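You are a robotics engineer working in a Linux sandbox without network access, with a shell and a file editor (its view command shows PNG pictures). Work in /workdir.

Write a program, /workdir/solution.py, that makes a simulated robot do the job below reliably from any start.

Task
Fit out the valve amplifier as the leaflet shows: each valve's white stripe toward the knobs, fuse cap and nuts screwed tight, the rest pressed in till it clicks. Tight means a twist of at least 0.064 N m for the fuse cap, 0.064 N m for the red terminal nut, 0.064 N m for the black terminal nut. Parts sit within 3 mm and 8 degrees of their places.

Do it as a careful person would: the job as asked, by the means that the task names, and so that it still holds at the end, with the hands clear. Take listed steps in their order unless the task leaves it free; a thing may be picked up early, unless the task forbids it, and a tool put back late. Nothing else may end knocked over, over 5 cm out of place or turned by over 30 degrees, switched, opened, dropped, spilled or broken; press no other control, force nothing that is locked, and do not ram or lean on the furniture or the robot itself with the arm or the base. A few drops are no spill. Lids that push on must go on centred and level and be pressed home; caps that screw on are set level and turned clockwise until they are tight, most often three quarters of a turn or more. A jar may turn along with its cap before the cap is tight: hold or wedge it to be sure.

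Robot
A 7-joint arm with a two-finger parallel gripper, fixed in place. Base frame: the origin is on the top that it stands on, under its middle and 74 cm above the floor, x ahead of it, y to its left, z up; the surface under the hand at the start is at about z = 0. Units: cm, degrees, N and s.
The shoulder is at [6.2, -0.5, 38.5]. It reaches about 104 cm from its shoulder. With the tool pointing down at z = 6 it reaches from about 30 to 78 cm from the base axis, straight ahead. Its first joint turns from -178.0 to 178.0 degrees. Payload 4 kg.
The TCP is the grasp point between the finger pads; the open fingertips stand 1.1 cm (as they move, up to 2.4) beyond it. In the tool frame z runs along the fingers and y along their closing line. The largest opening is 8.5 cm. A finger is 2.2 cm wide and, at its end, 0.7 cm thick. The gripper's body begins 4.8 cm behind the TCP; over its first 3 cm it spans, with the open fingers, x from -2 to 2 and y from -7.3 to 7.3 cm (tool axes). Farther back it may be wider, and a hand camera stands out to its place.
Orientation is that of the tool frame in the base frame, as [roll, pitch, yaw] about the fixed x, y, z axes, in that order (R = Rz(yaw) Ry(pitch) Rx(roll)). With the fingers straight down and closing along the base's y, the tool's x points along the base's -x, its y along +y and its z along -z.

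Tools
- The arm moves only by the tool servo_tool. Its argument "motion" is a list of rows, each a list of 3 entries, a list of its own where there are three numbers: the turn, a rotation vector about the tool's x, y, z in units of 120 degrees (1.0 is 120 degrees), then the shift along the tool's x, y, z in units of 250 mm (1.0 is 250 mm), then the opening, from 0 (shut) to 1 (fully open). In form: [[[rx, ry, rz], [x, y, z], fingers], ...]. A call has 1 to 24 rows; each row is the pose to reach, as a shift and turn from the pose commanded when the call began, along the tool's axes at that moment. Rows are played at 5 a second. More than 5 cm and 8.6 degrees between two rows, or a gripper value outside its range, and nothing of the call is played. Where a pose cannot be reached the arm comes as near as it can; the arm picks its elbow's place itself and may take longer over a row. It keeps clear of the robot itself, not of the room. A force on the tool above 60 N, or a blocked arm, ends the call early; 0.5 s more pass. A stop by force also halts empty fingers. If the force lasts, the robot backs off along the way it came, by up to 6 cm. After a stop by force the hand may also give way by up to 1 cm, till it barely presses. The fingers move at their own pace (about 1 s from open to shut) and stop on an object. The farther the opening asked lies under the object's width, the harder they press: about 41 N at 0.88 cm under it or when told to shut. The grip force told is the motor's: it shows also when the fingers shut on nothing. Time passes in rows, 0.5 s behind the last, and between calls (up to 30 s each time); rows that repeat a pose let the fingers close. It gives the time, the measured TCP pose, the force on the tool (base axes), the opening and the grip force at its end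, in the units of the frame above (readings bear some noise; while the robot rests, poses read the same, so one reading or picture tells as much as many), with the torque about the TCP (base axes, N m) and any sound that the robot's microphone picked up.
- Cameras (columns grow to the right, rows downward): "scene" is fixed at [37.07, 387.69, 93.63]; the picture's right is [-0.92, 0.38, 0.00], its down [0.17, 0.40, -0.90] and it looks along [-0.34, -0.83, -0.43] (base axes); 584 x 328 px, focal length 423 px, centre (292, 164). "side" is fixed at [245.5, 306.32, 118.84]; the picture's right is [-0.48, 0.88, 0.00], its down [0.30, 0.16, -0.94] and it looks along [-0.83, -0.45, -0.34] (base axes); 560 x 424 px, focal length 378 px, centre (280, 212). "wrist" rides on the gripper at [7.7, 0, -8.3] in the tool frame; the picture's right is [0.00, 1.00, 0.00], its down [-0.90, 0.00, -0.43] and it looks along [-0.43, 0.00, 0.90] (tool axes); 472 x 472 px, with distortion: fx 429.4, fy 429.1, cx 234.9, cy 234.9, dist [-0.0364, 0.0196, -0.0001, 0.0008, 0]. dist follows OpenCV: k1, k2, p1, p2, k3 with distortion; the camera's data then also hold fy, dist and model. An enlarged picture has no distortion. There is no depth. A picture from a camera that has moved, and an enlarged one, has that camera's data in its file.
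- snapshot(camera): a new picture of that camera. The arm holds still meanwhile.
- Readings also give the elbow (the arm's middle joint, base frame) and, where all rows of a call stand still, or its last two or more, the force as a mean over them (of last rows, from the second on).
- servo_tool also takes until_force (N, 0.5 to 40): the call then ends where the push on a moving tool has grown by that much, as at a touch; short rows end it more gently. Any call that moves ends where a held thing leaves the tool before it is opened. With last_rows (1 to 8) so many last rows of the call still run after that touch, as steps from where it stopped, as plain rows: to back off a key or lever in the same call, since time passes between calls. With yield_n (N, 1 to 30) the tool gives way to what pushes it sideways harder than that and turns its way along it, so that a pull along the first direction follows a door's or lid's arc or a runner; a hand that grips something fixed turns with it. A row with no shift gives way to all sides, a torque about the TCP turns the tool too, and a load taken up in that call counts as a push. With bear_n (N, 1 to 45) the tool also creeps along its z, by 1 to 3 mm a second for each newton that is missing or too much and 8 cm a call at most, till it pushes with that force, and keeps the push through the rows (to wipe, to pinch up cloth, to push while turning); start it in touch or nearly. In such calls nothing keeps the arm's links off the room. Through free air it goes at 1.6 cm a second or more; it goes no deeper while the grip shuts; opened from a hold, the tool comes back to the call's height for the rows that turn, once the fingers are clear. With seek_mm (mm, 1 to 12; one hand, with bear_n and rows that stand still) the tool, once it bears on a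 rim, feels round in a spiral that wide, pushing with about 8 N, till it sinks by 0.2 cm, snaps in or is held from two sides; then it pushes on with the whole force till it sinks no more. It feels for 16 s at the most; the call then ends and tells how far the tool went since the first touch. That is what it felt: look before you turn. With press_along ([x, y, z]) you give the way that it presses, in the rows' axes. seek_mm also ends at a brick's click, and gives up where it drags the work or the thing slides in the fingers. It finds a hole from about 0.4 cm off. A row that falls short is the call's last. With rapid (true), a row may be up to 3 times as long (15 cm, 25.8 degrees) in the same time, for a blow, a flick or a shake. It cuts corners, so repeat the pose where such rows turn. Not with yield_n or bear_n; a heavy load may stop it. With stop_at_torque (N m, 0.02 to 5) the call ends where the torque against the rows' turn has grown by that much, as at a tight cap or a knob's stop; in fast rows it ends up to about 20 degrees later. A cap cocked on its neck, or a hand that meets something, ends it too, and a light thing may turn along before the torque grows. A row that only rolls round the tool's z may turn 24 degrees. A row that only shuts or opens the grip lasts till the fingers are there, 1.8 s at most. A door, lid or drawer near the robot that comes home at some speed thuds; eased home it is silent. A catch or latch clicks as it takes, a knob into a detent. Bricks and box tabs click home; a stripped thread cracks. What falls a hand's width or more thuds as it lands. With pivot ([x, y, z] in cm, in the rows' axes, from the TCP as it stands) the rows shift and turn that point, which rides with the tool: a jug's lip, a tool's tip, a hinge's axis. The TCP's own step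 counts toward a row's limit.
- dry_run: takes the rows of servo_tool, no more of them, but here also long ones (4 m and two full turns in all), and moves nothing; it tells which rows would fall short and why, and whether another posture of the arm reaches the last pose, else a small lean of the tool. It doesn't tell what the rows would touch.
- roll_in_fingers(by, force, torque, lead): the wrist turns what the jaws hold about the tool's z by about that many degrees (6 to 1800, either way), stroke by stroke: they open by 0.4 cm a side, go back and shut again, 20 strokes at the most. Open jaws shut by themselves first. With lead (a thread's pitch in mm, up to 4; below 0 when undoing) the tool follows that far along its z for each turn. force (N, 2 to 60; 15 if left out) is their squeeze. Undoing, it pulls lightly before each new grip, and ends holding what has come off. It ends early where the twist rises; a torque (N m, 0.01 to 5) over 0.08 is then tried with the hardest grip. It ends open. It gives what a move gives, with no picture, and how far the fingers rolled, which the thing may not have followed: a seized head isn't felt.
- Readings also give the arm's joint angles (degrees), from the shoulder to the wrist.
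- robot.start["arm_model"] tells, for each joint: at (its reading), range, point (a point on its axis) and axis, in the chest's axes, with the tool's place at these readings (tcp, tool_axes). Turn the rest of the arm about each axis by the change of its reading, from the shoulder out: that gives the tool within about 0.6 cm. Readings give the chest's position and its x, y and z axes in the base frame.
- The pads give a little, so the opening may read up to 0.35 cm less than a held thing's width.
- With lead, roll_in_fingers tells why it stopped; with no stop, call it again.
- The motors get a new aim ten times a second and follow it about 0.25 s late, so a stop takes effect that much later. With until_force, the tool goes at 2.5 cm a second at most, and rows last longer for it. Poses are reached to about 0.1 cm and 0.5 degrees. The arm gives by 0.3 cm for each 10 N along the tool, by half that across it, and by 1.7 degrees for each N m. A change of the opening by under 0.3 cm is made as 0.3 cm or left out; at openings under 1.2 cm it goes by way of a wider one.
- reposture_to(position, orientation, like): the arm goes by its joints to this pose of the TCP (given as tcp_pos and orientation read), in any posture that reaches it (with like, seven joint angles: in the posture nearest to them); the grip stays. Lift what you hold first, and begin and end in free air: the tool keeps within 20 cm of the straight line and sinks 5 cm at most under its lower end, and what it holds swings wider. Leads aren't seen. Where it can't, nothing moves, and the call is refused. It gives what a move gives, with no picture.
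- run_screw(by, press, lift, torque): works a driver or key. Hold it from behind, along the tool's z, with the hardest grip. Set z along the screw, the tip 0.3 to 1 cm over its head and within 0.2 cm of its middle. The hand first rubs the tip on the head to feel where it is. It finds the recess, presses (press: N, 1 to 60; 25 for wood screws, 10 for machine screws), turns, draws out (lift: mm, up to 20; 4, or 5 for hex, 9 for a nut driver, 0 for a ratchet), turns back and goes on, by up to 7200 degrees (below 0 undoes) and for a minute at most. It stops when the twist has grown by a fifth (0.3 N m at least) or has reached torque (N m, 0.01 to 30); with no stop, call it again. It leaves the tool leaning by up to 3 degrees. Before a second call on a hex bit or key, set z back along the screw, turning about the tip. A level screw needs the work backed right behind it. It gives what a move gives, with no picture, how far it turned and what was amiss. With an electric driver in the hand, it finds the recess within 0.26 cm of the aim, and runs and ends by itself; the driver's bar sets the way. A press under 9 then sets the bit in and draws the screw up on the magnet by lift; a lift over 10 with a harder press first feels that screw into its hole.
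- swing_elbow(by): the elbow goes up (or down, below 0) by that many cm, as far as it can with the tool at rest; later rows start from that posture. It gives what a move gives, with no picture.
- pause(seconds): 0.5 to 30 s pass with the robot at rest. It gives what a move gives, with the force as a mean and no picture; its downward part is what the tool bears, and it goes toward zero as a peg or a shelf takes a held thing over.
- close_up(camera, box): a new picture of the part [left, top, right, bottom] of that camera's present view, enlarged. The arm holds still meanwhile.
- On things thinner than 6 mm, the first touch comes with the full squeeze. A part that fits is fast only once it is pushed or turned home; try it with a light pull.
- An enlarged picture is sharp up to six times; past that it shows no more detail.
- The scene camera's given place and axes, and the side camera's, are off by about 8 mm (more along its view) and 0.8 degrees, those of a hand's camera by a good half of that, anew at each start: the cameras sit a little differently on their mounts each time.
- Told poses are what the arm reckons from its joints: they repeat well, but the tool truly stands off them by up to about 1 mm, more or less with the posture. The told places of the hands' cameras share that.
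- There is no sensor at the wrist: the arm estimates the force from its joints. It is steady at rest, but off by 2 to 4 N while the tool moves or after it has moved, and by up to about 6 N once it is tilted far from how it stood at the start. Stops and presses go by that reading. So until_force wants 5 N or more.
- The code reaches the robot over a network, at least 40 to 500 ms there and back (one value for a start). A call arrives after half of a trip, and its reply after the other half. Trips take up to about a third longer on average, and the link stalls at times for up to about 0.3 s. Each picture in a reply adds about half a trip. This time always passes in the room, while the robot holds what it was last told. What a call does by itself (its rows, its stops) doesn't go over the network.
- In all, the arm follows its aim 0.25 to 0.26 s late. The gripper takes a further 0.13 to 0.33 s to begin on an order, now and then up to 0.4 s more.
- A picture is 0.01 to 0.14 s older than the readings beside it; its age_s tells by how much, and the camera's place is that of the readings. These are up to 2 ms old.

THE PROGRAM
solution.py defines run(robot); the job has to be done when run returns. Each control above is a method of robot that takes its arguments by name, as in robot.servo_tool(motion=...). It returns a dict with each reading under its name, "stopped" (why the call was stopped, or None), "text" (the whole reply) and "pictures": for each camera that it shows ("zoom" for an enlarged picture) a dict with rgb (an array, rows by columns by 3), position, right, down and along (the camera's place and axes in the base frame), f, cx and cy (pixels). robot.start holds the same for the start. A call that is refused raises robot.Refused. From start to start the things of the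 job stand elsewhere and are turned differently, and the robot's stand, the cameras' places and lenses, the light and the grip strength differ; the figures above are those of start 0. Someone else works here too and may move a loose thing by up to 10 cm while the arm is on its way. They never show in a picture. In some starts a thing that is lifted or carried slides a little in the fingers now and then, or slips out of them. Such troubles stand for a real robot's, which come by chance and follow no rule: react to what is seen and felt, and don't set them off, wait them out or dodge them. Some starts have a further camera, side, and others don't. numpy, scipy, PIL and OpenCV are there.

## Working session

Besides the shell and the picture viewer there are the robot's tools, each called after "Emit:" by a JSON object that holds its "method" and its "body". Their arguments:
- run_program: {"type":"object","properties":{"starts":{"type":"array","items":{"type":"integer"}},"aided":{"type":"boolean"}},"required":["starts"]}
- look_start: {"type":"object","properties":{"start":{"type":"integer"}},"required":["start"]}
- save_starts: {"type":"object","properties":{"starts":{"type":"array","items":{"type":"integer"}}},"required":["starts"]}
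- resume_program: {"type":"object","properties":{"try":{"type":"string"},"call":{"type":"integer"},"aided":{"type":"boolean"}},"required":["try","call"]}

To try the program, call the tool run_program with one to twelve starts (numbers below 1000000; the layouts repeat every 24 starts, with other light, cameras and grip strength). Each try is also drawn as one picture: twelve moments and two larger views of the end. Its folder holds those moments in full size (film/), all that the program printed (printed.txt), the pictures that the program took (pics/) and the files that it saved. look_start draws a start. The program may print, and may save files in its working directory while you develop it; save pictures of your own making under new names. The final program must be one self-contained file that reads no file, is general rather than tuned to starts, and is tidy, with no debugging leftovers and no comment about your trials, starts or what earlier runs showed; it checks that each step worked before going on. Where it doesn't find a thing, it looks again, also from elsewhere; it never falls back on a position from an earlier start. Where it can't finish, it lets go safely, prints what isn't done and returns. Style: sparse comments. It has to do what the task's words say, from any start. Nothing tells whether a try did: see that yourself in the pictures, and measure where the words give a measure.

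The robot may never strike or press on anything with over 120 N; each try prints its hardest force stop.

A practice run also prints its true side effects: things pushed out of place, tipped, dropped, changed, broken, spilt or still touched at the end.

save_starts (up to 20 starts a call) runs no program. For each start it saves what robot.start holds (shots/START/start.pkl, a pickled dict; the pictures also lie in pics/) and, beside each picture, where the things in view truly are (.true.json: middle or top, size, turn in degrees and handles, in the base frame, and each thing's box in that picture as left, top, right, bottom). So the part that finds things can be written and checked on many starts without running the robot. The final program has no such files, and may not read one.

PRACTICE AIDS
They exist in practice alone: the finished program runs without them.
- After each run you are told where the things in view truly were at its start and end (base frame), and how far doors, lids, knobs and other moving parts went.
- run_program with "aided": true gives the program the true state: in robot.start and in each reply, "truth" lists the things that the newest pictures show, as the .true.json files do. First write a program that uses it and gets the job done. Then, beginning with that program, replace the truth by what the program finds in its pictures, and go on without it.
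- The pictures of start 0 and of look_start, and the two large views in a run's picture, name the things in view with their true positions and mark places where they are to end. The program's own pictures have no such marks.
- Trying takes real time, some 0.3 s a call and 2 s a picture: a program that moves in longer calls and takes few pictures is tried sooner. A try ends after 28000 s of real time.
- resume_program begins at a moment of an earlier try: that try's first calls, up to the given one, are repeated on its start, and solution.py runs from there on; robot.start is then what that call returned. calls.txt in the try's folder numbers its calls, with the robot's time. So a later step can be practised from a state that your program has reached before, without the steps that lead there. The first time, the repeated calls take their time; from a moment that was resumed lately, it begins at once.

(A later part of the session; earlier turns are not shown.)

```bash
cd /workdir; cat src/64_grip.py src/65_plan.py src/70_handle.py src/80_job.py
```

```text
# ---------------------------------------------------------------- how a part sits in the fingers

def edge_pixels(view):
    """The edges in a picture that aren't the hand's, and the direction of each as one of eight."""
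    view.shut_out([])
    soft = cv2.GaussianBlur(view.soft, (0, 0), 1.2)
    dx, dy = (np.int16(100 * cv2.Sobel(soft, -1, *order)) for order in ((1, 0), (0, 1)))
    rows, columns = np.nonzero((cv2.Canny(dx, dy, 80, 160, L2gradient=True) > 0) & (view.depth > 0))
    doubled = ((dx[rows, columns] + 1j * dy[rows, columns]) ** 2).sum(1)
    return np.stack([columns, rows], 1), np.int32(np.round(np.angle(doubled) * 4 / np.pi)) % 8


class Imprint:
    """The edges that a part shows when it has just been gripped, as points on it."""

    def __init__(self, part, view):
        uv, ways = edge_pixels(view)
        k = np.nonzero(view.silhouette(apply(part.pose, part.kind.hull), .15 * view.scale(part.middle))[uv[:, 1], uv[:, 0]])[0]
        k = k[::len(k) // 400 + 1]
        depths = norm(part.middle - view.eye) + np.arange(-7, 7, .05)
        P = view.eye + unit(view.rays(uv[k]))[:, None] * depths[:, None]
        gap = np.maximum(part.distance(P, .3), 0)
        on = gap.min(1) < .15
        self.points, self.ways = apply(inv(part.pose), P[np.arange(len(P)), gap.argmin(1)][on]), ways[k][on]

    def find(self, pose, view):
        """The part's pose in the view: the one given, unless it shows clearly that it has slid between the pads."""
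        uv, ways = edge_pixels(view)
        gaps = np.ones((8, *view.depth.shape), np.uint8)
        for spread in (-1, 0, 1):
            gaps[(ways + spread) % 8, uv[:, 1], uv[:, 0]] = 0
        gaps = np.array([cv2.distanceTransform(gap, cv2.DIST_L2, 3) for gap in gaps])
        pivot = view.tool @ frame(EZ * (tip(view.opening) - 1))
        down = unit(view.tool[2, :3] * [-1, 0, -1])

        def slid(x):
            return pivot @ frame(x * [1, 0, 1], rot(EY, 15 * x[..., 1])) @ inv(pivot) @ pose

        def scores(x, blur, stride=1):
            row, column, shows = view.read(apply(slid(x), self.points[::stride]))
            met = np.where(shows, np.exp(-(gaps[self.ways[::stride], row, column] / blur) ** 2), .15)
            # Things slide down, and seldom turn.
            odd = norm(x - np.maximum(x @ down, 0)[..., None] * down)
            return met.sum(-1) / (met.shape[-1] + 60 / stride) - .02 * norm(x) - .06 * odd

        def polish(x, steps):
            for step in steps:
                tries = x + step * cube
                score = scores(tries, max(1.5, step * px))
                x = tries[score.argmax()]
            return score.max(), x

        px, cube = view.scale(pivot[:3, 3]), np.array(list(product((0, -1, 1), repeat=3)))
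        grid = np.array(list(product(np.linspace(-1.8, 1.8, 19), repeat=3)))
        seeds = [*grid[np.argsort(-scores(grid, .15 * px, 2))[:30]], np.zeros(3)]
        best, x = max((polish(seed, np.repeat([.12, .06, .03, .015], 3)) for seed in seeds), key=lambda found: found[0])
        still = polish(np.zeros(3), [.04, .02, .02])[0]
        note_slip(x, best, still)
        return slid(x) if best > still + .06 else pose
# ---------------------------------------------------------------- choosing a grip

Hold = namedtuple("Hold", "cost tool width")
Stance = namedtuple("Stance", "cost tool opening rise posture")
Plan = namedtuple("Plan", "cost hold taking leaving goal")
CLEAR = 13.5
# Ways to come down: how much wider than the part, how far to one side of it, and a cost.
GAPES = [(2.2, 0, 0), (1.2, 0, .4), (.6, 0, 1.5), (2.2, .75, 3), (2.2, -.75, 3)]


@cache
def holds(kind):
    """The grips on a part, as the tool's pose in its frame; they lean about the closing line."""
    if kind.height > 4:
        depths, leans = {1.5: 0, .9: .6, .45: 2, .1: 7, -.3: 14}, np.array([0, 10, 20, 30, 45, 60, 70, 80, 90, 105, 120, 135, 150])
    else:
        depths, leans = {.65: 0, .4: .5, .15: 1.2, 0: 4, -.15: 6}, np.array([0, 10, 18, 24, 30, 37, 45, 60, 75, 90, 120, 135, 150])
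    asides, spins = (0,) if kind.height > 4 else (0, -.2, .2, -.4, .4, -.6, .6), (0,) if kind.round else (0, 90)
    found = []
    for (k, height), depth, lean, aside, spin in product(enumerate(kind.holds), depths, {*leans, *-leans}, asides, spins):
        width = kind.width(height, spin)
        tool = frame(EZ * height, rot(EZ, spin) @ rot(EY, 180 + lean)) @ frame((aside, 0, depth - tip(width)))
        P, margins = hand_balls(round(width, 1))
        if (Body(kind.solids).distance(apply(tool, P)) > 2 * margins - .3).all():
            found.append(Hold(1.5 * k + depths[depth] + 2 * abs(aside) + .3 * (lean < 0), tool, width))
    return found


def crowding(world, tools, opening, rises, part, skip):
    """Grows as the hand, on its way down to each of the tool poses, comes near things; infinite where it touches."""
    P, margins = hand_balls(round(opening, 1))
    W = apply(raised(tools[:, None], np.array(rises)), P)
    spare = world.distance(W, 1.3, skip) - margins
    cost = (np.maximum(1 - spare / .7, 0) ** 2).sum(2).max(1) / 6
    cost += 1.5 * np.maximum(.25 - world.clutter.distance(W[:, 0]), 0).sum(1)
    if part:
        spare = np.minimum(spare, part.distance(W, 1.3) - margins)
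    return np.where(spare.min((1, 2)) > 0, cost, np.inf)


def hold_tools(part, hold, ease):
    """The tool's pose at each spin of the hold about the part's axis, and a cost for leaning by more than ease."""
    tools = part.pose @ turn(EZ, part.kind.spins) @ hold.tool
    lean, roll = angle(tools[:, :3, 2], -EZ), 90 - angle(tools[:, :3, 1], EZ)
    corners = tools[:, 2, 3] + tools[:, 2, 2] * tip(hold.width) - np.abs(tools[:, 2, :2]) @ [1.1, hold.width / 2]
    return tools, np.where((lean < 92) & (np.abs(roll) < 40) & (corners > .1), (lean / ease) ** 2 + (roll / 18) ** 2, np.inf)


def stances(drive, part, hold, ease, skip):
    """The best way to come down on the part with the hold, for each of its spins."""
    world, arm = drive.world, drive.arm
    middles, leaning = hold_tools(part, hold, ease)
    tools, costs, openings = middles.copy(), np.full(len(middles), np.inf), np.zeros(len(middles))
    closed = {}
    for wider, aside, extra in GAPES if part is skip else GAPES[:3]:
        shifted, opening = middles @ frame(aside * EY), min(hold.width + wider, OPEN)
        k = np.nonzero(leaning + extra < costs)[0]
        if len(k) and aside not in closed:
            closed[aside] = leaning.copy()
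            closed[aside][k] += crowding(world, shifted[k], hold.width, [0], None, skip)
        if len(k) and len(k := k[closed[aside][k] + extra < costs[k]]):
            cost = closed[aside][k] + extra + crowding(world, shifted[k], opening, [0, 1.5, 3.5, 6, 9], part, skip)
            k, cost = k[cost < costs[k]], cost[cost < costs[k]]
            tools[k], costs[k], openings[k] = shifted[k], cost, opening
    found = [Stance(np.inf, *[None] * 4)] * len(tools)
    left = np.nonzero(costs < np.inf)[0]
    k, q = arm.postures(tools[left]) if len(left) else (left, None)
    if len(k):
        k, total = left[k], costs[left[k]] + arm.strain(q)
        lowest = apply(tools[k], hand_balls(round(hold.width, 1))[0])[..., 2].min(1)
        lowest = np.minimum(lowest, apply(part.pose, part.kind.hull)[:, 2].min())
        rise = max(CLEAR, part.kind.entry + 2.5) - lowest
        good = world.room(*arm.balls(q)[1:]) > 0
        for share, extra in ((.2, np.inf), (.45, 6), (.7, 3), (1, 0)):
            q, fine = arm.follow(q, raised(tools[k], share * rise))
            good &= fine & (world.room(*arm.balls(q)[1:]) > 0)
            cost = np.where(good & (lowest + share * rise > apply(part.pose, part.kind.hull)[:, 2].max() * (share < 1)),
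                            total + extra + drive.effort(q) / 4, np.inf)
            for n in np.nonzero(cost < np.inf)[0]:
                if cost[n] < found[k[n]].cost:
                    found[k[n]] = Stance(cost[n], tools[k[n]], openings[k[n]], share * rise[n], q[n])
    return found


def plan(drive, part, goals, limit=np.inf):
    """The cheapest grip that takes the part to one of the goals, if it costs less than limit."""
    kind, best, takings = part.kind, None, {}
    fitting = any(goal.seat for goal in goals)
    ease = 22 if fitting else 50
    options = [hold._replace(cost=hold.cost + drive.whim * drive.dice.random()) for hold in holds(kind)]
    options = [(hold.cost + hold_tools(part, hold, 50)[1].min(), hold) for hold in options]
    options = [(cost + hold_tools(goal, hold, ease)[1].min(), hold, goal) for cost, hold in options if cost < limit for goal in goals]
    for least, hold, goal in sorted(options, key=lambda option: option[0]):
        if least + (2 if best else 0) >= limit:
            break
        if id(hold) not in takings:
            takings[id(hold)] = stances(drive, part, hold, 50, part)
        taking = takings[id(hold)]
        if hold.cost + min(s.cost for s in taking) >= limit:
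            continue
        leaving = stances(drive, goal, hold, ease, part)
        first, second = (np.array([s.cost for s in ends]) for ends in (taking, leaving))
        if fitting and kind.thread:
            second += sum(np.roll(second == np.inf, k) * (3, 1, .3)[abs(k) - 1] for k in (-3, -2, -1, 1, 2, 3))
        costs = hold.cost + first[:, None] + second
        if fitting and kind.keyed:
            # The glass has flats, and the jaws hold it best on those.
            costs = np.where(np.eye(len(costs)), costs + .7 * (kind.spins % 36 != 0), np.inf)
        a, b = np.unravel_index(costs.argmin(), costs.shape)
        if costs[a, b] < limit:
            limit, best = costs[a, b], Plan(costs[a, b], hold, taking[a], leaving[b], goal)
    return best


def replan(drive, goals):
    """The cheapest way to one of the goals for the part that is held, as it now sits in the fingers."""
    part = drive.held
    hold = Hold(0, inv(part.grasp), part.width)
    plans = [Plan(stance.cost, hold, None, stance, goal) for goal in goals
             for stance in stances(drive, goal, hold, 22 if goal.seat else 50, None)[:1 if goal.seat and part.kind.keyed else None]]
    best = min(plans, key=lambda way: way.cost, default=None)
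    return best if best and best.cost < np.inf else None


def open_spots(world, skip):
    """Other places on the bench with much room round them, at an easy reach and well inside its edge."""
    cells = apply(world.amp.pose, lattice(np.arange(-52, 36, 2), np.arange(-26, 32, 2)).reshape(-1, 3)) * [1, 1, 0]
    room = np.minimum(world.distance(cells + EZ, 9, skip, floor=False), world.clutter.distance(cells + EZ) + 1)
    worth = room + world.distance(cells + 12 * EZ, 20, skip, floor=False) / 4 - np.abs(norm(cells - 6 * EX) - 45) / 8
    spots, shunned = [], [skip.middle * [1, 1, 0]] if skip and skip.tilt < 45 else []
    for k in np.argsort(-worth):
        if len(spots) < 3 and room[k] > 4 and all(norm(cells[k] - spot) > 8 for spot in spots + shunned):
            spots.append(cells[k])
    return spots


def lying_at(world, part, spots):
    """Ways for the part to lie at the spots, with its top toward where the hand has room to lean."""
    ways, found = slanted(55, np.arange(0, 360, 30)), []
    for spot in spots[:2]:
        room = world.distance(spot + ways[:, None] * np.arange(8, 33, 4)[:, None], 12, part, floor=False).min(1)
        room -= np.abs(norm((spot + 30 * ways - 6 * EX)[:, :2]) - 55) / 10
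        found += [Part(part.kind, frame(spot) @ turn(EZ, heading(way)) @ part.kind.rest(90))
                  for way in ways[np.argsort(-room)[:2]]]
    return found


def detour(drive, part):
    """A way to set the part down in the open, upright if it can be."""
    spots = open_spots(drive.world, part)
    upright = plan(drive, part, [Part(part.kind, frame(spot)) for spot in spots])
    lying = lying_at(drive.world, part, spots) if part.tilt > 45 else []
    return plan(drive, part, lying, upright.cost - 7 if upright else np.inf) or upright
# ---------------------------------------------------------------- handling

SQUEEZE = 1.2


def lower(drive, T, force=10, step=1.):
    """Comes down to T and tells how far short of it a touch stopped the hand."""
    drive.line(T, step, until_force=force)
    return drive.tool[2, 3] - T[2, 3]


def centred(grasp, kind):
    """A part's pose in the tool's frame once the jaws have closed on it."""
    axis = unit(grasp[:3, 2] * [1, 0, 1])
    R = Rotation.align_vectors([axis], [grasp[:3, 2]])[0].as_matrix() @ grasp[:3, :3]
    if not kind.round:
        R = R @ rot(EZ, wrap(4 * heading(R[1])) / 4)
    middle = EZ * kind.holds[0]
    return frame(apply(grasp, middle) * [1, 0, 1], R) @ frame(-middle)


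def check_place(drive, part):
    """Refines the pose of a part that lies just under the hand."""
    before, view = part.pose, drive.picture(part.middle, part.kind.height + 5)
    rate(drive.world, [view])
    share = refit(drive.world, part, [view], .2, .03, .01)
    if share < .25 or share < .6 and likeness(part.kind.skin, part.pose[None], [view])[0] < -.2:
        part.pose = before
        raise Trouble(f"the {part.kind.name} has moved")


def held_picture(drive):
    part = drive.held
    part.pose = drive.tool @ part.grasp
    return drive.picture(part.middle, part.kind.height + 5)


def take(drive, part, way):
    """Comes down on the part and grips it."""
    kind, stance, before = part.kind, way.taking, part.pose
    drive.grip(stance.opening)
    drive.travel([stance.posture])
    fingers = apply(stance.tool, hand_balls(round(stance.opening, 1))[0])
    gap = min(apply(part.pose, kind.hull)[:, 2].max() + .8 - fingers[:, 2].min(), stance.rise)
    if lower(drive, raised(stance.tool, gap)) > .5:
        raise Trouble("something is in the way")
    if not part.seat:
        check_place(drive, part)
    tool = part.pose @ inv(before) @ stance.tool
    drive.settle(raised(tool, gap))
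    if lower(drive, tool) > .4:
        raise Trouble("something is in the way")
    drive.settle(tool)
    drive.grip(max(way.hold.width - SQUEEZE, 0))
    if not max(way.hold.width - .5, .3) < drive.opening < way.hold.width + .25:
        part.seat = None
        raise Trouble(f"the grip on the {kind.name} failed")
    part.grasp, part.width, drive.held = centred(inv(drive.tool) @ part.pose, kind), way.hold.width, part
    drive.world.parts.remove(part)
    part.imprint = Imprint(part, held_picture(drive))


def has_slid(drive):
    """Sees how the part sits in the fingers, and tells whether that has changed much."""
    part, view = drive.held, held_picture(drive)
    before, part.pose = part.pose, part.imprint.find(part.pose, view)
    part.grasp = inv(drive.tool) @ part.pose
    return norm((part.pose - before)[:3, 3]) > .3 or angle(part.pose[:3, 2], before[:3, 2]) > 3


def carry(drive, way, height):
    """Brings what is held to that height over its goal. Gives the way, which is a new one if the part slid."""
    drive.line(raised(drive.tool, way.taking.rise if way.taking else 0))
    for _ in range(4):
        drive.travel([way.leaving.posture])
        if lower(drive, raised(way.leaving.tool, min(height, way.leaving.rise))) > .5:
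            raise Trouble("something is in the way")
        if not has_slid(drive):
            return way
        drive.rise(CLEAR)
        if not (way := replan(drive, [way.goal])):
            break
    raise Trouble("the part slid in the fingers")


def target(drive, way):
    """The tool's pose, nearest to the planned one, that puts the held part exactly at its goal."""
    kind = drive.held.kind
    spins = [0] if kind.keyed and way.goal.seat else np.arange(0, 360, .5) if kind.round else kind.spins
    tools = way.goal.pose @ turn(EZ, spins) @ inv(drive.held.grasp)
    return tools[(tools[:, :3, :3] * way.leaving.tool[:3, :3]).sum((1, 2)).argmax()]


def let_go(drive, opening):
    part, drive.held = drive.held, None
    part.pose, part.score = drive.tool @ part.grasp, 2
    if part.seat:
        part.pose = drive.world.amp.pose @ frame((*part.seat, max(part.pose[2, 3], part.kind.home)))
    drive.world.parts.append(part)
    drive.grip(opening)


def set_down(drive, way):
    way = carry(drive, way, 3)
    tool = target(drive, way)
    drive.settle(raised(tool, 1))
    if lower(drive, raised(tool, -1.5), 6, .4) > 2.2:
        raise Trouble("it didn't come to rest on the bench")
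    let_go(drive, way.leaving.opening)
    drive.line(raised(drive.tool, way.leaving.rise))


def down_by(drive, depth):
    return raised(drive.tool, -depth)


def feel_in(drive, goal, home, slack):
    """Brings the part down into its seat, to about slack over home, which is the tool's pose with the part fitted.

    Gives home anew, as the part may have slid meanwhile.
    """
    kind, part = goal.kind, drive.held

    def is_in(spare):
        return "snap" in drive.heard or drive.tool[2, 3] - home[2, 3] < slack + spare

    drive.settle(raised(home, kind.entry - kind.home + .5))
    lower(drive, raised(home, -.1), 7, .5)
    if not is_in(0):
        before = part.grasp
        has_slid(drive)
        home = raised(home, (home @ before - home @ part.grasp)[2, 3])
    if not is_in(0):
        drive.rows([drive.tool] * 3, bear_n=10, seek_mm=5, press_along=(-drive.tool[2, :3]).tolist())
    if not is_in(.2):
        raise Trouble(f"the {kind.name} doesn't go in")
    part.seat = goal.seat
    return home


def press(drive):
    """Presses down, harder step by step, till it clicks, and takes the load off again."""
    for _ in range(8):
        if "snap" in drive.heard or drive.force[2] > 45:
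            break
        drive.line(down_by(drive, .25))
        note_press(drive)
    if drive.force[2] > 8:
        drive.line(down_by(drive, (4 - drive.force[2]) / 36))
    return "snap" in drive.heard


def free_turn(drive, axis, opening, drop):
    """How far the hand can turn about the upright axis, clockwise and the other way."""
    reach, turns = [], np.arange(4, 89, 4)
    for way in (-1, 1):
        tools = axis @ turn(EZ, way * turns) @ inv(axis) @ drive.tool
        clear = np.min([crowding(drive.world, raised(tools, -drop), w, [0, drop], None, None) < np.inf
                        for w in (drive.held.width, opening)], 0)
        q, done = drive.q[None], 0
        for degrees, tool, free in zip(turns, tools, clear):
            q, good = drive.arm.follow(q, raised(tool, -drop / 2))
            if not (free and good[0] and drive.world.room(*drive.arm.balls(q)[1:])[0] > 0):
                break
            done = degrees
        reach.append(done)
    return reach


def arc(drive, axis, degrees, drop=0.):
    count = int(abs(degrees) / 8.2) + 1
    share = np.r_[np.arange(1, count + 1), count] / count
    return raised(axis @ turn(EZ, degrees * share) @ inv(axis) @ drive.tool, -drop * share)


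def twist_about(drive, axis):
    return drive.torque[2] + np.cross((drive.tool - axis)[:3, 3] / 100, drive.force)[2]


def screw_on(drive, goal, home):
    """Sets the part on its thread and turns it clockwise, stroke by stroke, till the fingers slip on it."""
    part, (length, pitch) = drive.held, goal.kind.thread
    axis = frame((home @ part.grasp)[:3, 3])
    forward, back = free_turn(drive, axis, part.width + .7, drive.tool[2, 3] - home[2, 3])
    if (stroke := forward + back) < 16:
        raise Trouble("no room to turn")
    drive.rows(arc(drive, axis, back))
    start = axis @ turn(EZ, back) @ inv(axis) @ home
    if not part.seat:
        start = feel_in(drive, goal, start, length + .12)
    height, posture, twists = drive.tool[2, 3] - start[2, 3], drive.q, [0, 0]
    for _ in range(4500 // stroke):
        drop = np.clip(height, 0, pitch * stroke / 360)
        drive.grip(part.width - SQUEEZE)
        drive.rows(arc(drive, axis, -stroke, drop + .1))
        loaded, height = twist_about(drive, axis), height - drop
        drive.grip(part.width + .7)
        twists.append(loaded - twist_about(drive, axis))
        note_turn(drive, stroke * (len(twists) - 2), loaded, twist_about(drive, axis))
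        if min(twists[-3:]) > .07 and np.mean(twists[-3:]) > .13:
            drive.rows(arc(drive, axis, forward))
            return True
        drive.rows(arc(drive, axis, stroke))
        drive.line(raised(start, height))
        if np.abs(drive.q - posture).max() > 20:
            break
    drive.rows(arc(drive, axis, -back))
    return False


def shows(drive, part):
    """Whether the part shows where it should be, from here or else from above."""
    for again in (False, True):
        if again:
            drive.aim(part.middle, 20, *from_above(25))
        if refit(drive.world, Part(part.kind, part.pose), [drive.picture(part.middle, 9)], .2, .1, .01) > .5:
            return True
    return False


def fit(drive, way):
    """Puts what is held into its seat, unless it is there, and makes it fast."""
    world, part, kind = drive.world, drive.held, drive.held.kind
    if part.seat:
        home = down_by(drive, part.pose[2, 3] - way.goal.pose[2, 3])
    else:
        way = carry(drive, way, kind.entry - kind.home + 2)
        home = sight_amplifier(drive) @ inv(world.amp.pose) @ target(drive, way)
    drive.heard = ""
    if kind.thread:
        part.fast = screw_on(drive, way.goal, home)
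    else:
        if not part.seat:
            feel_in(drive, way.goal, home, 1 if kind is FUSE else .35)
        part.fast = kind is FUSE or press(drive)
        part.seat = part.seat if part.fast else None
    if not part.fast:
        raise Trouble(f"the {kind.name} isn't fast")
    let_go(drive, min(way.leaving.opening, part.width + (.7 if kind.thread else 1.2)))
    drive.line(raised(drive.tool, way.leaving.rise))
    note_fit(drive, part, way, part.fast)
    part.pose = way.goal.pose
    if kind is FUSE and not shows(drive, part):
        part.seat, part.fast = None, False
        world.tumbled.add(kind)
        raise Trouble("the fuse isn't in its holder")
# ---------------------------------------------------------------- the job

def get_to_know(drive):
    world = drive.world
    drive.line(raised(drive.tool, max(0, 40 - drive.tool[2, 3])))
    amp, view = find_amplifier(drive)
    world.furnish(amp)
    views = [view]
    calibrate(drive, views)
    world.furnish(world.amp.pose)
    views = views[:3] + survey(drive) + survey(drive, 45)
    world.wood = wood_shade(views, world)
    for view in views:
        view.shut_out([STAND, world.amp])
        view.weigh(world.wood)
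    find_fixtures(world, views)
    rate(world, views)
    find_holder(world, views)
    rescan(world, views, np.zeros(3), 200)
    world.explored = True


def look_everywhere(drive):
    world, views = drive.world, survey(drive) + survey(drive, 45)
    rate(world, views)
    find_holder(world, views)
    rescan(world, views, np.zeros(3), 200)


def look_round(drive, place):
    drive.aim(place * [1, 1, 0], 40, *from_above())
    rescan(drive.world, [drive.picture()], place, 16)


def find_fallen(drive):
    """Looks for a part that has slipped out: where that happened, and everywhere if it isn't there."""
    world = drive.world
    (kind, place), world.fallen = world.fallen, None
    before = [p for p in world.parts if p.kind is kind]
    with suppress(Trouble):
        look_round(drive, place)
    if sum(p.kind is kind for p in world.parts) <= len(before):
        look_everywhere(drive)
    for part in world.parts:
        part.score += part.kind is kind and all(norm(part.middle - p.middle) > 2 for p in before)


def fetch(drive, kind):
    """A loose part of that kind, measured closely. Looks round where it was and then everywhere, if need be."""
    world, vain, surveys = drive.world, [], 0

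    def misses(part, radius):
        return sum(norm(part.middle - place) < radius for place in vain)

    def promise(part):
        return part.score + 2 * (part.kind is kind) + .5 * bool(misses(part, 14)) - 3 * misses(part, 2.5)

    for _ in range(16):
        guess = max((p for p in world.parts if not p.seat and misses(p, 2.5) < 2 + surveys
                     and (p.kind is kind or p.kind is LOOKALIKES.get(kind) and not p.checked)), key=promise, default=None)
        if not guess:
            if surveys == 2:
                break
            if surveys:
                world.tumbled.add(kind)
            look_everywhere(drive)
            surveys += 1
        elif not (part := examine(drive, guess, kind)):
            vain.append(guess.middle)
            look_round(drive, guess.middle)
        elif part.kind is kind:
            return part
    raise Missing(f"no {kind.name} is in sight")


def make_room(drive, part):
    """Puts one of the part's neighbours aside."""
    gaps = {p: part.distance(apply(p.pose, p.kind.hull), 9).min() for p in drive.world.parts if p is not part and not p.seat}
    for guess in sorted(gaps, key=gaps.get)[:3]:
        if gaps[guess] < 7 and (other := examine(drive, guess, guess.kind)) and (way := detour(drive, other)):
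            take(drive, other, way)
            return set_down(drive, way)
    raise Trouble(f"no way to grip the {part.kind.name}")


def advance(drive, kind, place):
    """Takes a part to its seat, or nearer to it."""
    world = drive.world
    part = next((p for p in world.parts if p.kind is kind and p.seat == place), None) or fetch(drive, kind)
    seat = Part(kind, world.amp.pose @ frame((*place, kind.home)))
    seat.seat = place

    def direct(limit):
        return plan(drive, part, [seat], limit + drive.whim) if part.keyed or not kind.keyed else None

    way = direct(np.inf) if part.seat else direct(20 if part.tilt < 45 else 7) or detour(drive, part) or direct(np.inf)
    if not way:
        return make_room(drive, part)
    take(drive, part, way)
    (fit if way.goal is seat else set_down)(drive, way)


def recover(drive):
    """Gets the hand empty and into free air."""
    world, part = drive.world, drive.held
    if part and not part.seat:
        with suppress(Trouble):
            drive.rise(CLEAR)
            has_slid(drive)
            spots = open_spots(world, None)
            upright = [Part(part.kind, frame(spot)) for spot in spots]
            if way := replan(drive, upright) or replan(drive, lying_at(world, part, spots)):
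                set_down(drive, way)
        if drive.held:
            with suppress(Trouble):
                lower(drive, down_by(drive, apply(drive.tool, drive.load()[0])[:, 2].min() + .5), 6)
    with suppress(Trouble):
        if drive.held:
            let_go(drive, min(part.width + .8, OPEN))
        elif drive.opening > drive.asked + .2:
            drive.grip(min(drive.opening + 1.2, OPEN))
        drive.rise(CLEAR + 2)


def steps_left(world):
    return [(kind, place) for kind, place in STEPS if not any(p.kind is kind and p.seat == place and p.fast for p in world.parts)]


def work(drive):
    tries = 0
    while (steps := steps_left(drive.world)) and tries < 12:
        try:
            if drive.world.fallen:
                find_fallen(drive)
            advance(drive, *steps[0])
        except Missing:
            raise
        except Trouble as trouble:
            note_trouble(drive, trouble)
            drive.whim += 1
            if drive.whim > 1:
                drive.world.tumbled.add(steps[0][0])
            recover(drive)
            if isinstance(trouble, Shifted):
                follow_amplifier(drive)
        tries += 1
        if steps_left(drive.world) != steps:
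            tries = drive.whim = 0


def run(robot):
    drive = Driver(robot, World())
    try:
        get_to_know(drive)
        work(drive)
    except Trouble as trouble:
        print(f"Stopped: {trouble}.")
    recover(drive)
    with suppress(Trouble):
        drive.rise(CLEAR + 12)
    if steps := steps_left(drive.world):
        print("Not done:", ", ".join(kind.name for kind, _ in steps))
```

```bash
cd /workdir; cat dev/dbg.py dev/drop.py dev/ev.sh dev/sec.sh dev/ed.py; sed -n 1,200p dev/off.py
```

```text
import pickle as _pk, time as _tm, traceback as _tb
np.set_printoptions(precision=2,suppress=True,linewidth=200)
_S=dict(shots=[],t0=_tm.time(),log=None,drive=None,calls=0,truth=[],depth=0)
def L(*a):
    if _S['log'] is None: _S['log']=open('log.txt','w')
    print('[%d c%d p%d]'%(_tm.time()-_S['t0'],_S['calls'],len(_S['shots'])),*[round(float(x),2) if isinstance(x,(float,np.floating)) else x for x in a],file=_S['log'],flush=True)
class _R:
    def __init__(s,r): s.r=r; s.Refused=r.Refused; s.start=r.start
    def __getattr__(s,n):
        f=getattr(s.r,n)
        def g(**k):
            try: r=f(**k)
            except s.Refused as e: 
                d=_S['drive']
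                if n!='reposture_to': L('REFUSED',n,str(e)[:200])
                elif np.abs(d.q-k['like']).max()<15:
                    T=d.arm.forward(np.array([k['like']]))[0][0]; D=inv(d.tool)@T
                    t=s.r.dry_run(motion=[[(rotvec(D[:3,:3])/120).tolist(),(D[:3,3]/25).tolist(),d.asked/OPEN]])['text']
                    L('REFUSED',d.q.round(),np.round(k['like']),d.tool[:3,3].round(),np.round(k['position']),T[:3,2],t[:200].replace('\n',' '))
                raise
            _S['calls']+=1; d=_S['drive']
            if n=='close_up':
                p=dict(r['pictures']['zoom']); p['rgb']=cv2.imencode('.jpg',p['rgb'],[1,97])[1]
                _S['shots'].append(dict(pic=p,tool=d.tool,opening=d.opening,q=d.q,truth=r.get('truth'),held=d.held and (d.held.kind.name,d.held.grasp),parts=[(q.kind.name,q.pose,q.seat) for q in d.world.parts],call=_S['calls']))
                _S['truth']=r.get('truth') or []
            else:
                ex=[l[:150] for l in r['text'].split('\n') if l.split(':')[0] not in('time_s','tcp_pos','orientation','contact_force','ft_torque','opening','grip_force','joint angles','elbow','chest position','chest axes') and not l.startswith(('joints allow','mean','stops so far','hardest press'))]
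                if n=='dry_run': L('   dry_run',r['text'][:80])
                elif ex or (set(k)-{'motion','position','orientation','like'} and r['stopped']): L('    ',n,{a:b for a,b in k.items() if a in('until_force','bear_n')},r['tcp_pos'],'F',r['contact_force'],'w',r['opening'],*ex)
            return r
        return g
def _tr(part):
    T=[t for t in _S['truth'] if t['name']==part.kind.name]
    if T:
        t=min(T,key=lambda t:norm(part.middle-t['centre'])); return 'err',part.middle-t['centre'],'tilt',round(part.tilt,1),t['tilt'],'yaw',round(heading(part.pose[:3,0]),1),t['yaw']
    return (part.middle,round(part.tilt,1))
def _wrap(name,after):
    f=globals()[name]
    def g(*a,**k):
        r=f(*a,**k); after(r,*a,**k); return r
    globals()[name]=g
def _pl(p,*a,**k):
    if p: L(' plan %.1f'%p.cost,'goal',p.goal.pose[:3,3],round(p.goal.tilt),'hold',p.hold.tool[:3,3],'lean %d/%d'%(angle(p.taking.tool[:3,2],-EZ),angle(p.leaving.tool[:3,2],-EZ)),'open',p.taking.opening-p.hold.width,p.leaving.opening-p.hold.width)
_wrap('plan',_pl)
_wrap('examine',lambda r,d,g,k:L('EXAMINE',k.name,g.middle,*(('score',r.score,*_tr(r),r.keyed) if r else ['NONE'])))
_wrap('refit',lambda r,w,p,v,s,l,t:L('   refit',p.kind.name,s,'share',r,*_tr(p)))
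_wrap('stripe_angle',lambda r,p,v:L('   stripe',r and np.array(r)))
_wrap('take',lambda r,d,p,pl:L(' took w',d.opening,pl.hold.width))
_wrap('sight_amplifier',lambda r,d:L('  amp shift',apply(r@inv(d.world.amp.pose),d.held.middle*[1,1,0])-d.held.middle*[1,1,0]))
_wrap('feel_in',lambda r,d,k,h,s:L('  felt in',d.tool[:3,3]-h[:3,3],'F',d.force,d.heard))
_wrap('replan',lambda r,d,g:L(' replan',r and r.cost))
_wrap('free_turn',lambda r,*a:L('  free turn',np.array(r)))
_wrap('get_to_know',lambda r,d:L('KNOWN',d.mount,[(p.kind.name,p.middle.round().tolist(),round(p.tilt),round(float(p.score),2)) for p in d.world.parts]))
def note_slip(x,best,still):
    p=_S['drive'].held; L('  inhand SLID' if best>still+.06 else '  inhand',x*[1,15,1],best,still,len(p.imprint.points),*_tr(p))
def note_mouth(p,d,u): L('  mouth',p.kind.name,np.array(d),u)
def note_turn(d,t,a,b): L('   turned',t,d.tool[2,3],'tq',a,b,a-b)
def note_press(d): L('   press',d.held.kind.name,d.tool[2,3],d.force[2],d.heard)
def note_fit(d,p,way,done):
    d.picture(p.middle,p.kind.height+6); g=Part(p.kind,way.goal.pose); L('FITTED',p.kind.name,done,'dz',p.pose[2,3]-g.pose[2,3],*_tr(g))
def note_trouble(d,t): L('TROUBLE',str(t)[:200])
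import os as _os,glob as _gl,io as _io,zlib as _zl
class _P(_pk.Pickler):
    def persistent_id(s,o):
        if isinstance(o,Kind): return ('K',o.name)
        if isinstance(o,_R): return ('R',)
        if type(o) in (Part,Body,World,Clutter,Round,Block,Arm,View,Driver,Imprint) : return None
        if isinstance(o,type) and o.__name__ in globals() and globals()[o.__name__] is o: return ('T',o.__name__)
class _U(_pk.Unpickler):
    def persistent_load(s,p): return [k for k in KINDS if k.name==p[1]][0] if p[0]=='K' else _S['R'] if p[0]=='R' else globals()[p[1]]
class _Late(BaseException): pass
_adv=advance
def advance(d,kind,place):
    if _tm.time()-_S['t0']>globals().get('LIMIT',4200): raise _Late()
    b=_io.BytesIO(); _P(b).dump(d); open('ck%04d'%_S['calls'],'wb').write(_zl.compress(b.getvalue(),1)); L('STEP',kind.name,place)
    return _adv(d,kind,place)
_run=run; _D=Driver.__init__
def _init(s,robot,world):
    if globals().get('RESUME'):
        r,c=RESUME; d=_U(_io.BytesIO(_zl.decompress(open(_gl.glob('/workdir/runs/%s/ck%04d'%(r,c))[0],'rb').read()))).load()
        s.__dict__.update(d.__dict__); s.note(robot.start); _S['calls']=c
        for p in s.world.parts: p.solids=p.kind.solids
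        for a,b in World().__dict__.items(): s.world.__dict__.setdefault(a,b)
        if not hasattr(s,'camera'):
            p=_pk.load(open('/workdir/runs/%s/data.pkl'%r,'rb'))['shots'][0]; s.camera=inv(p['tool'])@frame(p['pic']['position'],Rotation.from_matrix(np.array([p['pic'][k] for k in('right','down','along')]).T).as_matrix())
        globals()['get_to_know']=lambda d:None
    else: _D(s,robot,world)
    _S['drive']=s
Driver.__init__=_init
def run(robot):
    _S['R']=_R(robot)
    try: _run(_S['R'])
    except (Exception,_Late): L(_tb.format_exc()); print(_tb.format_exc()[-200:])
    finally:
        d=_S['drive']; L('END'); _pk.dump(dict(shots=_S['shots'],mount=d.mount,camera=d.camera,amp=d.world.amp and d.world.amp.pose,wood=d.world.wood,leaflet=d.world.leaflet and d.world.leaflet.pose,holder=d.world.holder and d.world.holder.pose,start={k:v for k,v in robot.start.items() if k!='pictures'}),open('data.pkl','wb'))
LIMIT=2300
_rg=np.random.default_rng(int(_tm.time()*1000)%100000); _dropped={}
_pool=[s for s in STEPS if s in (STEPS[0],STEPS[2],STEPS[4],STEPS[5],STEPS[6],STEPS[7],STEPS[8],STEPS[9],STEPS[10],STEPS[11],STEPS[14],STEPS[16])]
if 'POOL' in globals(): _pool=[STEPS[k] for k in POOL]
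STEPS[:]=[_pool[k] for k in _rg.permutation(len(_pool))]
if STEPS[4:] and (FUSE,(-14,FRONT)) in STEPS and (CAP,(-14,FRONT)) in STEPS: STEPS.remove([(FUSE,(-14,FRONT)),(CAP,(-14,FRONT))][_rg.integers(2)])
_carry=carry
def carry(drive,way,height):
    k=drive.held.kind
    if _dropped.get(k,0)<1:
        _dropped[k]=1
        drive.line(raised(drive.tool,way.taking.rise))
        stops=drive.route(way.leaving.posture)
        if stops: drive.swing(drive.q+(stops[0]-drive.q)*_rg.random()**2*.9)
        a=_rg.normal(0,1,3)*[1,1,0]*.6; P=[frame(a*j)@drive.tool for j in (1,2,3,4)]; L('DROP',k.name,apply(inv(drive.world.amp.pose),drive.tool[:3,3]))
        r=drive.call('servo_tool',motion=drive.motion(P,drive.held.width+.8)); drive.note(r); drive.grip(drive.asked)
    return _carry(drive,way,height)
def screw_on(drive,goal,home):
    feel_in(drive,goal,home,goal.kind.thread[0]+.12); return True
#!/bin/bash
# usage: dev/ev.sh run start [tail n] [pattern]
grep -E "${4:-DROP|TROUBLE|FITTED|EXAMINE|Error|END|SLID}" /workdir/runs/$1_start$2/log.txt | sed 's/  */ /g; s/^\[[0-9]* c[0-9]* /[/; s/ score [0-9.]*//; s/ yaw.*//; s/EXAMINE/EX/; s/ True dz.*//; s/transformer //; s/terminal //; s/; the commanded.*//; s/stopped in row [0-9]*: //; s/ err \[ *-\?0\.[01]\?[0-9]\? *-\?0\.[01]\?[0-9]\? *-\?0\.[01]\?[0-9]\? *\]//; s/\(\.[0-9]\)[0-9]/\1/g' | tail -${3:-30} | cut -c1-140
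#!/bin/bash
# usage: dev/sec.sh run start from-regex lines [exclude-regex] [width]
sed -e 's/the force on the tool changed by as much as was asked.*/touch/; s/  */ /g; s/stops so far[^N]*N//; s/transformer //; s/terminal //; s/servo_tool //; s/until_force/uf/; s/stopped in row [0-9]*: //' /workdir/runs/$1_start$2/log.txt | sed -n "/$3/,\$p" | grep -v -E "${5:-press |turned |stripe|amp shift}" | head -$4 | sed 's/^\[[0-9]* /[/' | cut -c1-${6:-150}
def sub(f,a,b):
    f='/workdir/'+(f if '/' in f else 'src/'+f); s=open(f).read(); assert s.count(a)==1,(f,s.count(a),a[:60]); open(f,'w').write(s.replace(a,b))
def fn(f,start,end,new):
    f='/workdir/'+(f if '/' in f else 'src/'+f); s=open(f).read(); assert s.count(start)==1,(f,s.count(start),start); i=s.index(start); j=s.index(end,i+len(start)) if end else len(s); open(f,'w').write(s[:i]+new+s[j:])
import glob,pickle,sys,time,os
for f in sorted(glob.glob('/workdir/src/*.py')): exec(compile(open(f).read(),f,'exec'))
np.set_printoptions(precision=2,suppress=True,linewidth=170)
RUN={int(d.split('start')[1]):d for d in glob.glob('/workdir/runs/018_*')+glob.glob('/workdir/runs/019_*')+glob.glob('/workdir/runs/020_*')}
def load(n,cal=True):
    d=pickle.load(open(RUN[n]+'/data.pkl','rb')); m=np.zeros(6)
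    if cal: d['amp'],m=pickle.load(open('/workdir/dev/cal.pkl','rb'))[n]
    d['mount']=m; d['views']=[View(p,T,w,inv(T)@frame(p['position'],Rotation.from_matrix(np.array([p['right'],p['down'],p['along']]).T).as_matrix()),m) for p,T,w,q in d['shots']]
    T=[]
    for t in d['truth']:
        if not any(u['name']==t['name'] and norm(np.subtract(u['centre'],t['centre']))<1 for u in T): T.append(t)
    d['truth']=T
    return d
def sheet(ims,n,f='/workdir/pics/t.png'):
    ims=[np.ascontiguousarray(np.clip(i,0,255).astype('u1')) for i in ims]
    while len(ims)%n: ims.append(0*ims[0])
    cv2.imwrite(f,np.vstack([np.hstack(ims[i:i+n]) for i in range(0,len(ims),n)])[...,::-1])
K={k.name:k for k in KINDS}
class Run:
    def __init__(s,r):
        s.dir=glob.glob('/workdir/runs/%s*'%r)[0]; s.d=pickle.load(open(s.dir+'/data.pkl','rb')); s.shots=s.d['shots']; x=s.shots[0]; p=x['pic']
        s.d.setdefault('camera',inv(x['tool'])@frame(p['position'],Rotation.from_matrix(np.array([p['right'],p['down'],p['along']]).T).as_matrix()))
    def view(s,k):
        x=s.shots[k]; p=dict(x['pic']); p['rgb']=cv2.imdecode(p['rgb'],1); return View(p,x['tool'],x['opening'],s.d['camera'],s.d['mount'])
    def world(s,k):
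        d=s.d; w=World(); w.furnish(d['amp']); w.fence(43,38); w.wood=d['wood']; w.leaflet.pose=d['leaflet']; w.explored=True
        w.holder=None if d['holder'] is None else Body(HOLDER,d['holder'])
        for a,T,seat in s.shots[k]['parts']:
            w.parts.append(Part(K[a],T)); w.parts[-1].seat=seat
        return w
    def drive(s,k):
        class R: start=dict(s.d['start'],pictures=pickle.load(open('/workdir/shots/0/start.pkl','rb'))['pictures'])
        d=Driver(R,s.world(k)); d.q,d.tool,d.opening=s.shots[k]['q'],s.shots[k]['tool'],s.shots[k]['opening']; return d
    def show(s,ks,n=4,size=380,over=True,gain=1):
        ims=[]
        for k in ks:
            v=s.view(k); im=np.ascontiguousarray(cv2.resize(np.float32(v.rgb)*gain,(size,size))); x=s.shots[k]
            if over:
                for a,T in [(a,T) for a,T,_ in x['parts']]+([(x['held'][0],x['tool']@x['held'][1])] if x['held'] else []):
                    for p in outline(v,K[a].solids,T,[],.5)[1]: cv2.circle(im,tuple(np.int32(p*size/v.rgb.shape[0])),1,(255,255,0),-1)
            cv2.putText(im,str(k),(4,16),0,.55,(0,255,0),2); ims.append(im)
        sheet(ims,n)
import io,zlib
def ck(run,call=None):
    f=sorted(glob.glob('/workdir/runs/%s/ck*'%run)); f=f[-1] if call is None else [x for x in f if int(x[-4:])<=call][-1]
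    class U(pickle.Unpickler):
        def persistent_load(s,p): return K[p[1]] if p[0]=='K' else None if p[0]=='R' else globals()[p[1]]
    d=U(io.BytesIO(zlib.decompress(open(f,'rb').read()))).load()
    for p in d.world.parts: p.solids=p.kind.solids
    for a,b in World().__dict__.items(): d.world.__dict__.setdefault(a,b)
    return d
def note_slip(*a): note_slip.last=a
def note_mouth(p,d,u): print("  mouth",np.array(d),u)
```

```bash
cd /workdir; grep -n "press" runs/028_start*/log.txt | awk '{print $0}' | cut -c1-150 | head -70
```

```text
runs/028_start24/log.txt:35:[341 c137 p41]    press transformer cover 10.48 6.3 
runs/028_start24/log.txt:37:[342 c138 p41]    press transformer cover 10.35 14.9 snap
runs/028_start24/log.txt:52:[395 c171 p48]    press transformer cover 10.55 5.0 
runs/028_start24/log.txt:53:[396 c172 p48]    press transformer cover 10.53 13.6 
runs/028_start24/log.txt:54:[397 c173 p48]    press transformer cover 10.52 18.9 
runs/028_start24/log.txt:56:[399 c174 p48]    press transformer cover 10.41 22.2 snap
runs/028_start24/log.txt:77:[513 c245 p60]    press capacitor 10.98 8.2 
runs/028_start24/log.txt:78:[514 c246 p60]    press capacitor 10.97 13.1 
runs/028_start24/log.txt:80:[515 c247 p60]    press capacitor 10.85 18.8 snap
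runs/028_start24/log.txt:113:[658 c344 p78]    press capacitor 10.69 5.8 
runs/028_start24/log.txt:114:[659 c345 p78]    press capacitor 10.69 14.4 
runs/028_start24/log.txt:115:[660 c346 p78]    press capacitor 10.68 19.9 
runs/028_start24/log.txt:116:[661 c347 p78]    press capacitor 10.67 27.9 
runs/028_start24/log.txt:118:[662 c348 p78]    press capacitor 10.59 31.2 snap
runs/028_start24/log.txt:134:[727 c384 p86]    press fuse 9.01 5.5 
runs/028_start24/log.txt:135:[728 c385 p86]    press fuse 8.94 9.3 
runs/028_start24/log.txt:136:[729 c386 p86]    press fuse 8.72 9.3 
runs/028_start24/log.txt:137:[730 c387 p86]    press fuse 8.25 5.0 
runs/028_start24/log.txt:138:[733 c388 p86]    press fuse 8.19 14.3 
runs/028_start24/log.txt:139:[734 c389 p86]    press fuse 8.18 3.0 
runs/028_start24/log.txt:140:[736 c390 p86]    press fuse 8.16 21.9 
runs/028_start29/log.txt:15:[260 c91 p33]    press transformer cover 10.4 2.1 
runs/028_start29/log.txt:16:[261 c92 p33]    press transformer cover 10.39 8.0 
runs/028_start29/log.txt:17:[262 c93 p33]    press transformer cover 10.38 12.9 
runs/028_start29/log.txt:19:[264 c94 p33]    press transformer cover 10.28 19.2 snap
runs/028_start29/log.txt:34:[314 c126 p40]    press transformer cover 10.42 5.1 
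runs/028_start29/log.txt:35:[315 c127 p40]    press transformer cover 10.4 12.6 
runs/028_start29/log.txt:37:[316 c128 p40]    press transformer cover 10.3 16.0 snap
runs/028_start29/log.txt:60:[443 c197 p52]    press capacitor 10.92 4.6 
runs/028_start29/log.txt:61:[444 c198 p52]    press capacitor 10.91 11.9 
runs/028_start29/log.txt:62:[445 c199 p52]    press capacitor 10.9 16.6 
runs/028_start29/log.txt:63:[446 c200 p52]    press capacitor 10.88 23.4 
runs/028_start29/log.txt:65:[447 c201 p52]    press capacitor 10.78 27.1 snap
runs/028_start29/log.txt:102:[586 c301 p71]    press capacitor 10.41 5.3 
runs/028_start29/log.txt:103:[587 c302 p71]    press capacitor 10.39 13.3 
runs/028_start29/log.txt:104:[588 c303 p71]    press capacitor 10.39 18.4 
runs/028_start29/log.txt:105:[590 c304 p71]    press capacitor 10.38 23.5 
runs/028_start29/log.txt:107:[591 c305 p71]    press capacitor 10.3 29.6 snap
runs/028_start29/log.txt:119:[633 c336 p78]    press fuse 10.57 8.1 
runs/028_start29/log.txt:120:[634 c337 p78]    press fuse 10.57 13.2 
runs/028_start29/log.txt:121:[636 c338 p78]    press fuse 10.56 20.7 
runs/028_start29/log.txt:122:[637 c339 p78]    press fuse 10.53 24.7 
runs/028_start29/log.txt:123:[638 c340 p78]    press fuse 10.35 26.4 
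runs/028_start29/log.txt:124:[640 c341 p78]    press fuse 10.24 30.4 
runs/028_start29/log.txt:125:[641 c342 p78]    press fuse 10.24 35.7 
runs/028_start29/log.txt:126:[643 c343 p78]    press fuse 10.24 43.3 
runs/028_start29/log.txt:237:[1503 c739 p107]    press lamp lens 8.93 7.9 
runs/028_start29/log.txt:238:[1504 c740 p107]    press lamp lens 8.92 13.1 
runs/028_start29/log.txt:239:[1506 c741 p107]    press lamp lens 8.91 18.5 
runs/028_start29/log.txt:241:[1507 c742 p107]    press lamp lens 8.82 24.7 snap
runs/028_start29/log.txt:256:[1558 c773 p114]    press large knob 8.77 9.5 
runs/028_start29/log.txt:257:[1559 c774 p114]    press large knob 8.76 15.2 
runs/028_start29/log.txt:259:[1561 c775 p114]    press large knob 8.67 20.6 snap
runs/028_start31/log.txt:15:[241 c85 p32]    press transformer cover 10.53 6.7 
runs/028_start31/log.txt:16:[242 c86 p32]    press transformer cover 10.52 11.3 
runs/028_start31/log.txt:18:[244 c87 p32]    press transformer cover 10.44 15.0 snap
runs/028_start31/log.txt:33:[294 c119 p39]    press transformer cover 10.51 7.0 
runs/028_start31/log.txt:34:[295 c120 p39]    press transformer cover 10.5 14.7 
runs/028_start31/log.txt:35:[297 c121 p39]    press transformer cover 10.49 19.7 
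runs/028_start31/log.txt:37:[298 c122 p39]    press transformer cover 10.4 24.4 snap
runs/028_start31/log.txt:68:[479 c225 p56]    press capacitor 10.42 5.8 
runs/028_start31/log.txt:69:[480 c226 p56]    press capacitor 10.41 13.7 
runs/028_start31/log.txt:70:[482 c227 p56]    press capacitor 10.41 18.7 
runs/028_start31/log.txt:71:[483 c228 p56]    press capacitor 10.4 26.4 
runs/028_start31/log.txt:72:[484 c229 p56]    press capacitor 10.39 31.1 
runs/028_start31/log.txt:74:[486 c230 p56]    press capacitor 10.32 34.6 snap
runs/028_start31/log.txt:96:[599 c304 p68]    press capacitor 10.4 5.9 
runs/028_start31/log.txt:97:[600 c305 p68]    press capacitor 10.38 13.6 
runs/028_start31/log.txt:99:[602 c306 p68]    press capacitor 10.29 17.1 snap
runs/028_start31/log.txt:113:[652 c340 p76]    press fuse 11.09 1.1 
```

```bash
cd /workdir; grep -h "press .*snap" runs/028_start*/log.txt runs/030_start*/log.txt | sed 's/.*press //' | awk '{f=$(NF-1); n=$1" "$2; if ($1=="capacitor") n=$1; a[n]=a[n]" "int(f)} END{for(k in a) print k, a[k]}'; dev/sec.sh 030 51 "c289 " 28 "stripe" 200; ls runs/030_start51 | head -30 | tr '\n' ' '
```

```text
valve shield  21 30 27 31 28 25
small valve  22 22 26 24
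large knob  20 26 27 17 31 20
transformer cover  14 22 19 16 15 24 13 11 25 17 19 23 18 23
capacitor  18 31 27 29 34 17 21 27 24 30 28 29 22 19 33
lamp lens  24 15 30 28
large valve  23 18 24 23
medium valve  19
small knob  18 30 18 13
[c289 p86] amp shift [-0.05 0.04 -0. ]
[c293 p86] {'uf': 7} [26.26, -1.32, 8.86] F [3.8, -1.0, 1.1] w 3.4 touch
[c293 p86] felt in [ 0.04 -0. 0.02] F [ 3.8 -1. 1.1] 
[c294 p86] press large knob 8.85 7.3 
[c295 p86] press large knob 8.83 19.5 
[c296 p86] press large knob 8.81 26.7 
[c297 p86] press large knob 8.56 28.4 
[c298 p86] press large knob 8.32 29.1 
[c299 p86] press large knob 8.13 29.3 
[c300 p86] {} [26.12, -1.37, 8.21] F [6.7, -3.0, -5.7] w 3.4 the force on the tool passed its limit at 121 N (the readings are from after the stop); the commanded pose is now the measured one
[c300 p86] TROUBLE the force on the tool passed its limit at 121 N (the readings are from after the stop); the commanded pose is now the measured one
[c301 p86] {} [26.1, -1.36, 8.07] F [3.0, -0.8, -0.5] w 3.77 the force on the tool passed its limit at 78 N (the readings are from after the stop); the commanded pose is now the measured one
[c301 p86] STEP large knob (-3.3, -6.8)
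[c301 p86] plan 2.7 goal [25.8 -1.36 5.91] 0 hold [0.6 0. 2.84] lean 17/17 open 2.2 2.2
[c313 p87] took w 3.4 3.38
[c314 p87] press large knob 8.74 5.1 
[c315 p87] press large knob 8.73 14.1 
[c316 p87] press large knob 8.72 20.3 
[c317 p87] press large knob 8.62 27.5 
[c318 p87] press large knob 8.43 29.0 
[c319 p87] {} [26.49, -1.36, 8.46] F [0.8, 1.2, 1.7] w 3.36 the force on the tool passed its limit at 116 N (the readings are from after the stop); the commanded pose is now the measured one
[c319 p87] TROUBLE the force on the tool passed its limit at 116 N (the readings are from after the stop); the commanded pose is now the measured one
[c321 p87] STEP large knob (-3.3, -6.8)
[c321 p87] plan 3.4 goal [25.8 -1.36 5.91] 0 hold [0.52 0. 2.6 ] lean 17/17 open 2.2 2.2
[c331 p88] took w 3.36 3.38
[c332 p88] press large knob 8.5 6.3 
[c333 p88] press large knob 8.49 15.5 
[c334 p88] press large knob 8.48 21.5 
calls.txt ck0057 ck0082 ck0110 ck0146 ck0171 ck0202 ck0266 ck0301 ck0321 ck0338 ck0358 ck0386 ck0416 ck0422 ck0427 ck0432 ck0437 ck0442 ck0447 ck0452 ck0457 ck0462 data.pkl film film.png log.txt pics printed.txt solution.py 
```

```bash
cd /workdir; grep -H "passed its limit" runs/02[1-9]_*/log.txt runs/030_*/log.txt | grep -v TROUBLE | sed 's/runs.//; s/.log.txt//; s/(the readings.*//; s/the force on the tool passed its limit at//; s/  */ /g' | cut -c1-140 | head -30; grep -h -m3 -i "hardest" runs/030_start51/calls.txt runs/030_start51/printed.txt; sed -n 298,303p runs/030_start51/calls.txt | cut -c1-200
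```

```text
023_start7:[1522 c796 p98] servo_tool {'until_force': 35} [29.63, -5.39, 8.18] F [0.5, 0.6, 2.6] w 3.36 heard: snap stops so far: 1, the har
023_start7:[1619 c861 p110] servo_tool {'until_force': 35} [25.29, -9.49, 8.16] F [1.1, -1.0, 3.3] w 2.39 heard: snap stops so far: 2, the h
023_start7:[1671 c894 p116] servo_tool {'until_force': 35} [25.12, -9.43, 8.17] F [0.6, 2.3, -5.2] w 2.39 heard: snap stops so far: 3, the h
025_start1:[89 c68 p1] reposture_to {} [27.39, -20.58, 27.99] F [-0.3, -1.5, -0.8] w 8.53 stopped: 61 N 
025_start1:[89 c68 p1] fail 44 61 N 
028_start24:[738 c391 p86] servo_tool {} [34.55, 2.4, 8.17] F [-1.0, -2.3, 1.0] w 0.56 stopped in row 2: 60 N 
028_start33:[519 c261 p65] servo_tool {} [36.98, 2.74, 10.21] F [-0.1, -0.6, 0.8] w 0.56 stopped in row 2: 74 N 
028_start37:[597 c291 p71] servo_tool {} [26.63, 30.39, 8.09] F [1.4, -2.2, -0.3] w 0.56 stopped in row 2: 60 N 
030_start51:[557 c300 p86] servo_tool {} [26.12, -1.37, 8.21] F [6.7, -3.0, -5.7] w 3.4 stopped in row 2: 121 N 
030_start51:[559 c301 p86] servo_tool {} [26.1, -1.36, 8.07] F [3.0, -0.8, -0.5] w 3.77 stopped in row 1: 78 N 
030_start51:[577 c319 p87] servo_tool {} [26.49, -1.36, 8.46] F [0.8, 1.2, 1.7] w 3.36 stopped in row 2: 116 N 
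030_start51:[593 c336 p88] servo_tool {} [26.37, -1.31, 8.29] F [4.2, -0.2, -0.2] w 3.32 stopped in row 2: 60 N 
298 747.7 s servo_tool
299 748.8 s servo_tool
300 749.8 s servo_tool
301 751.0 s servo_tool
302 754.5 s servo_tool
303 756.5 s reposture_to
```

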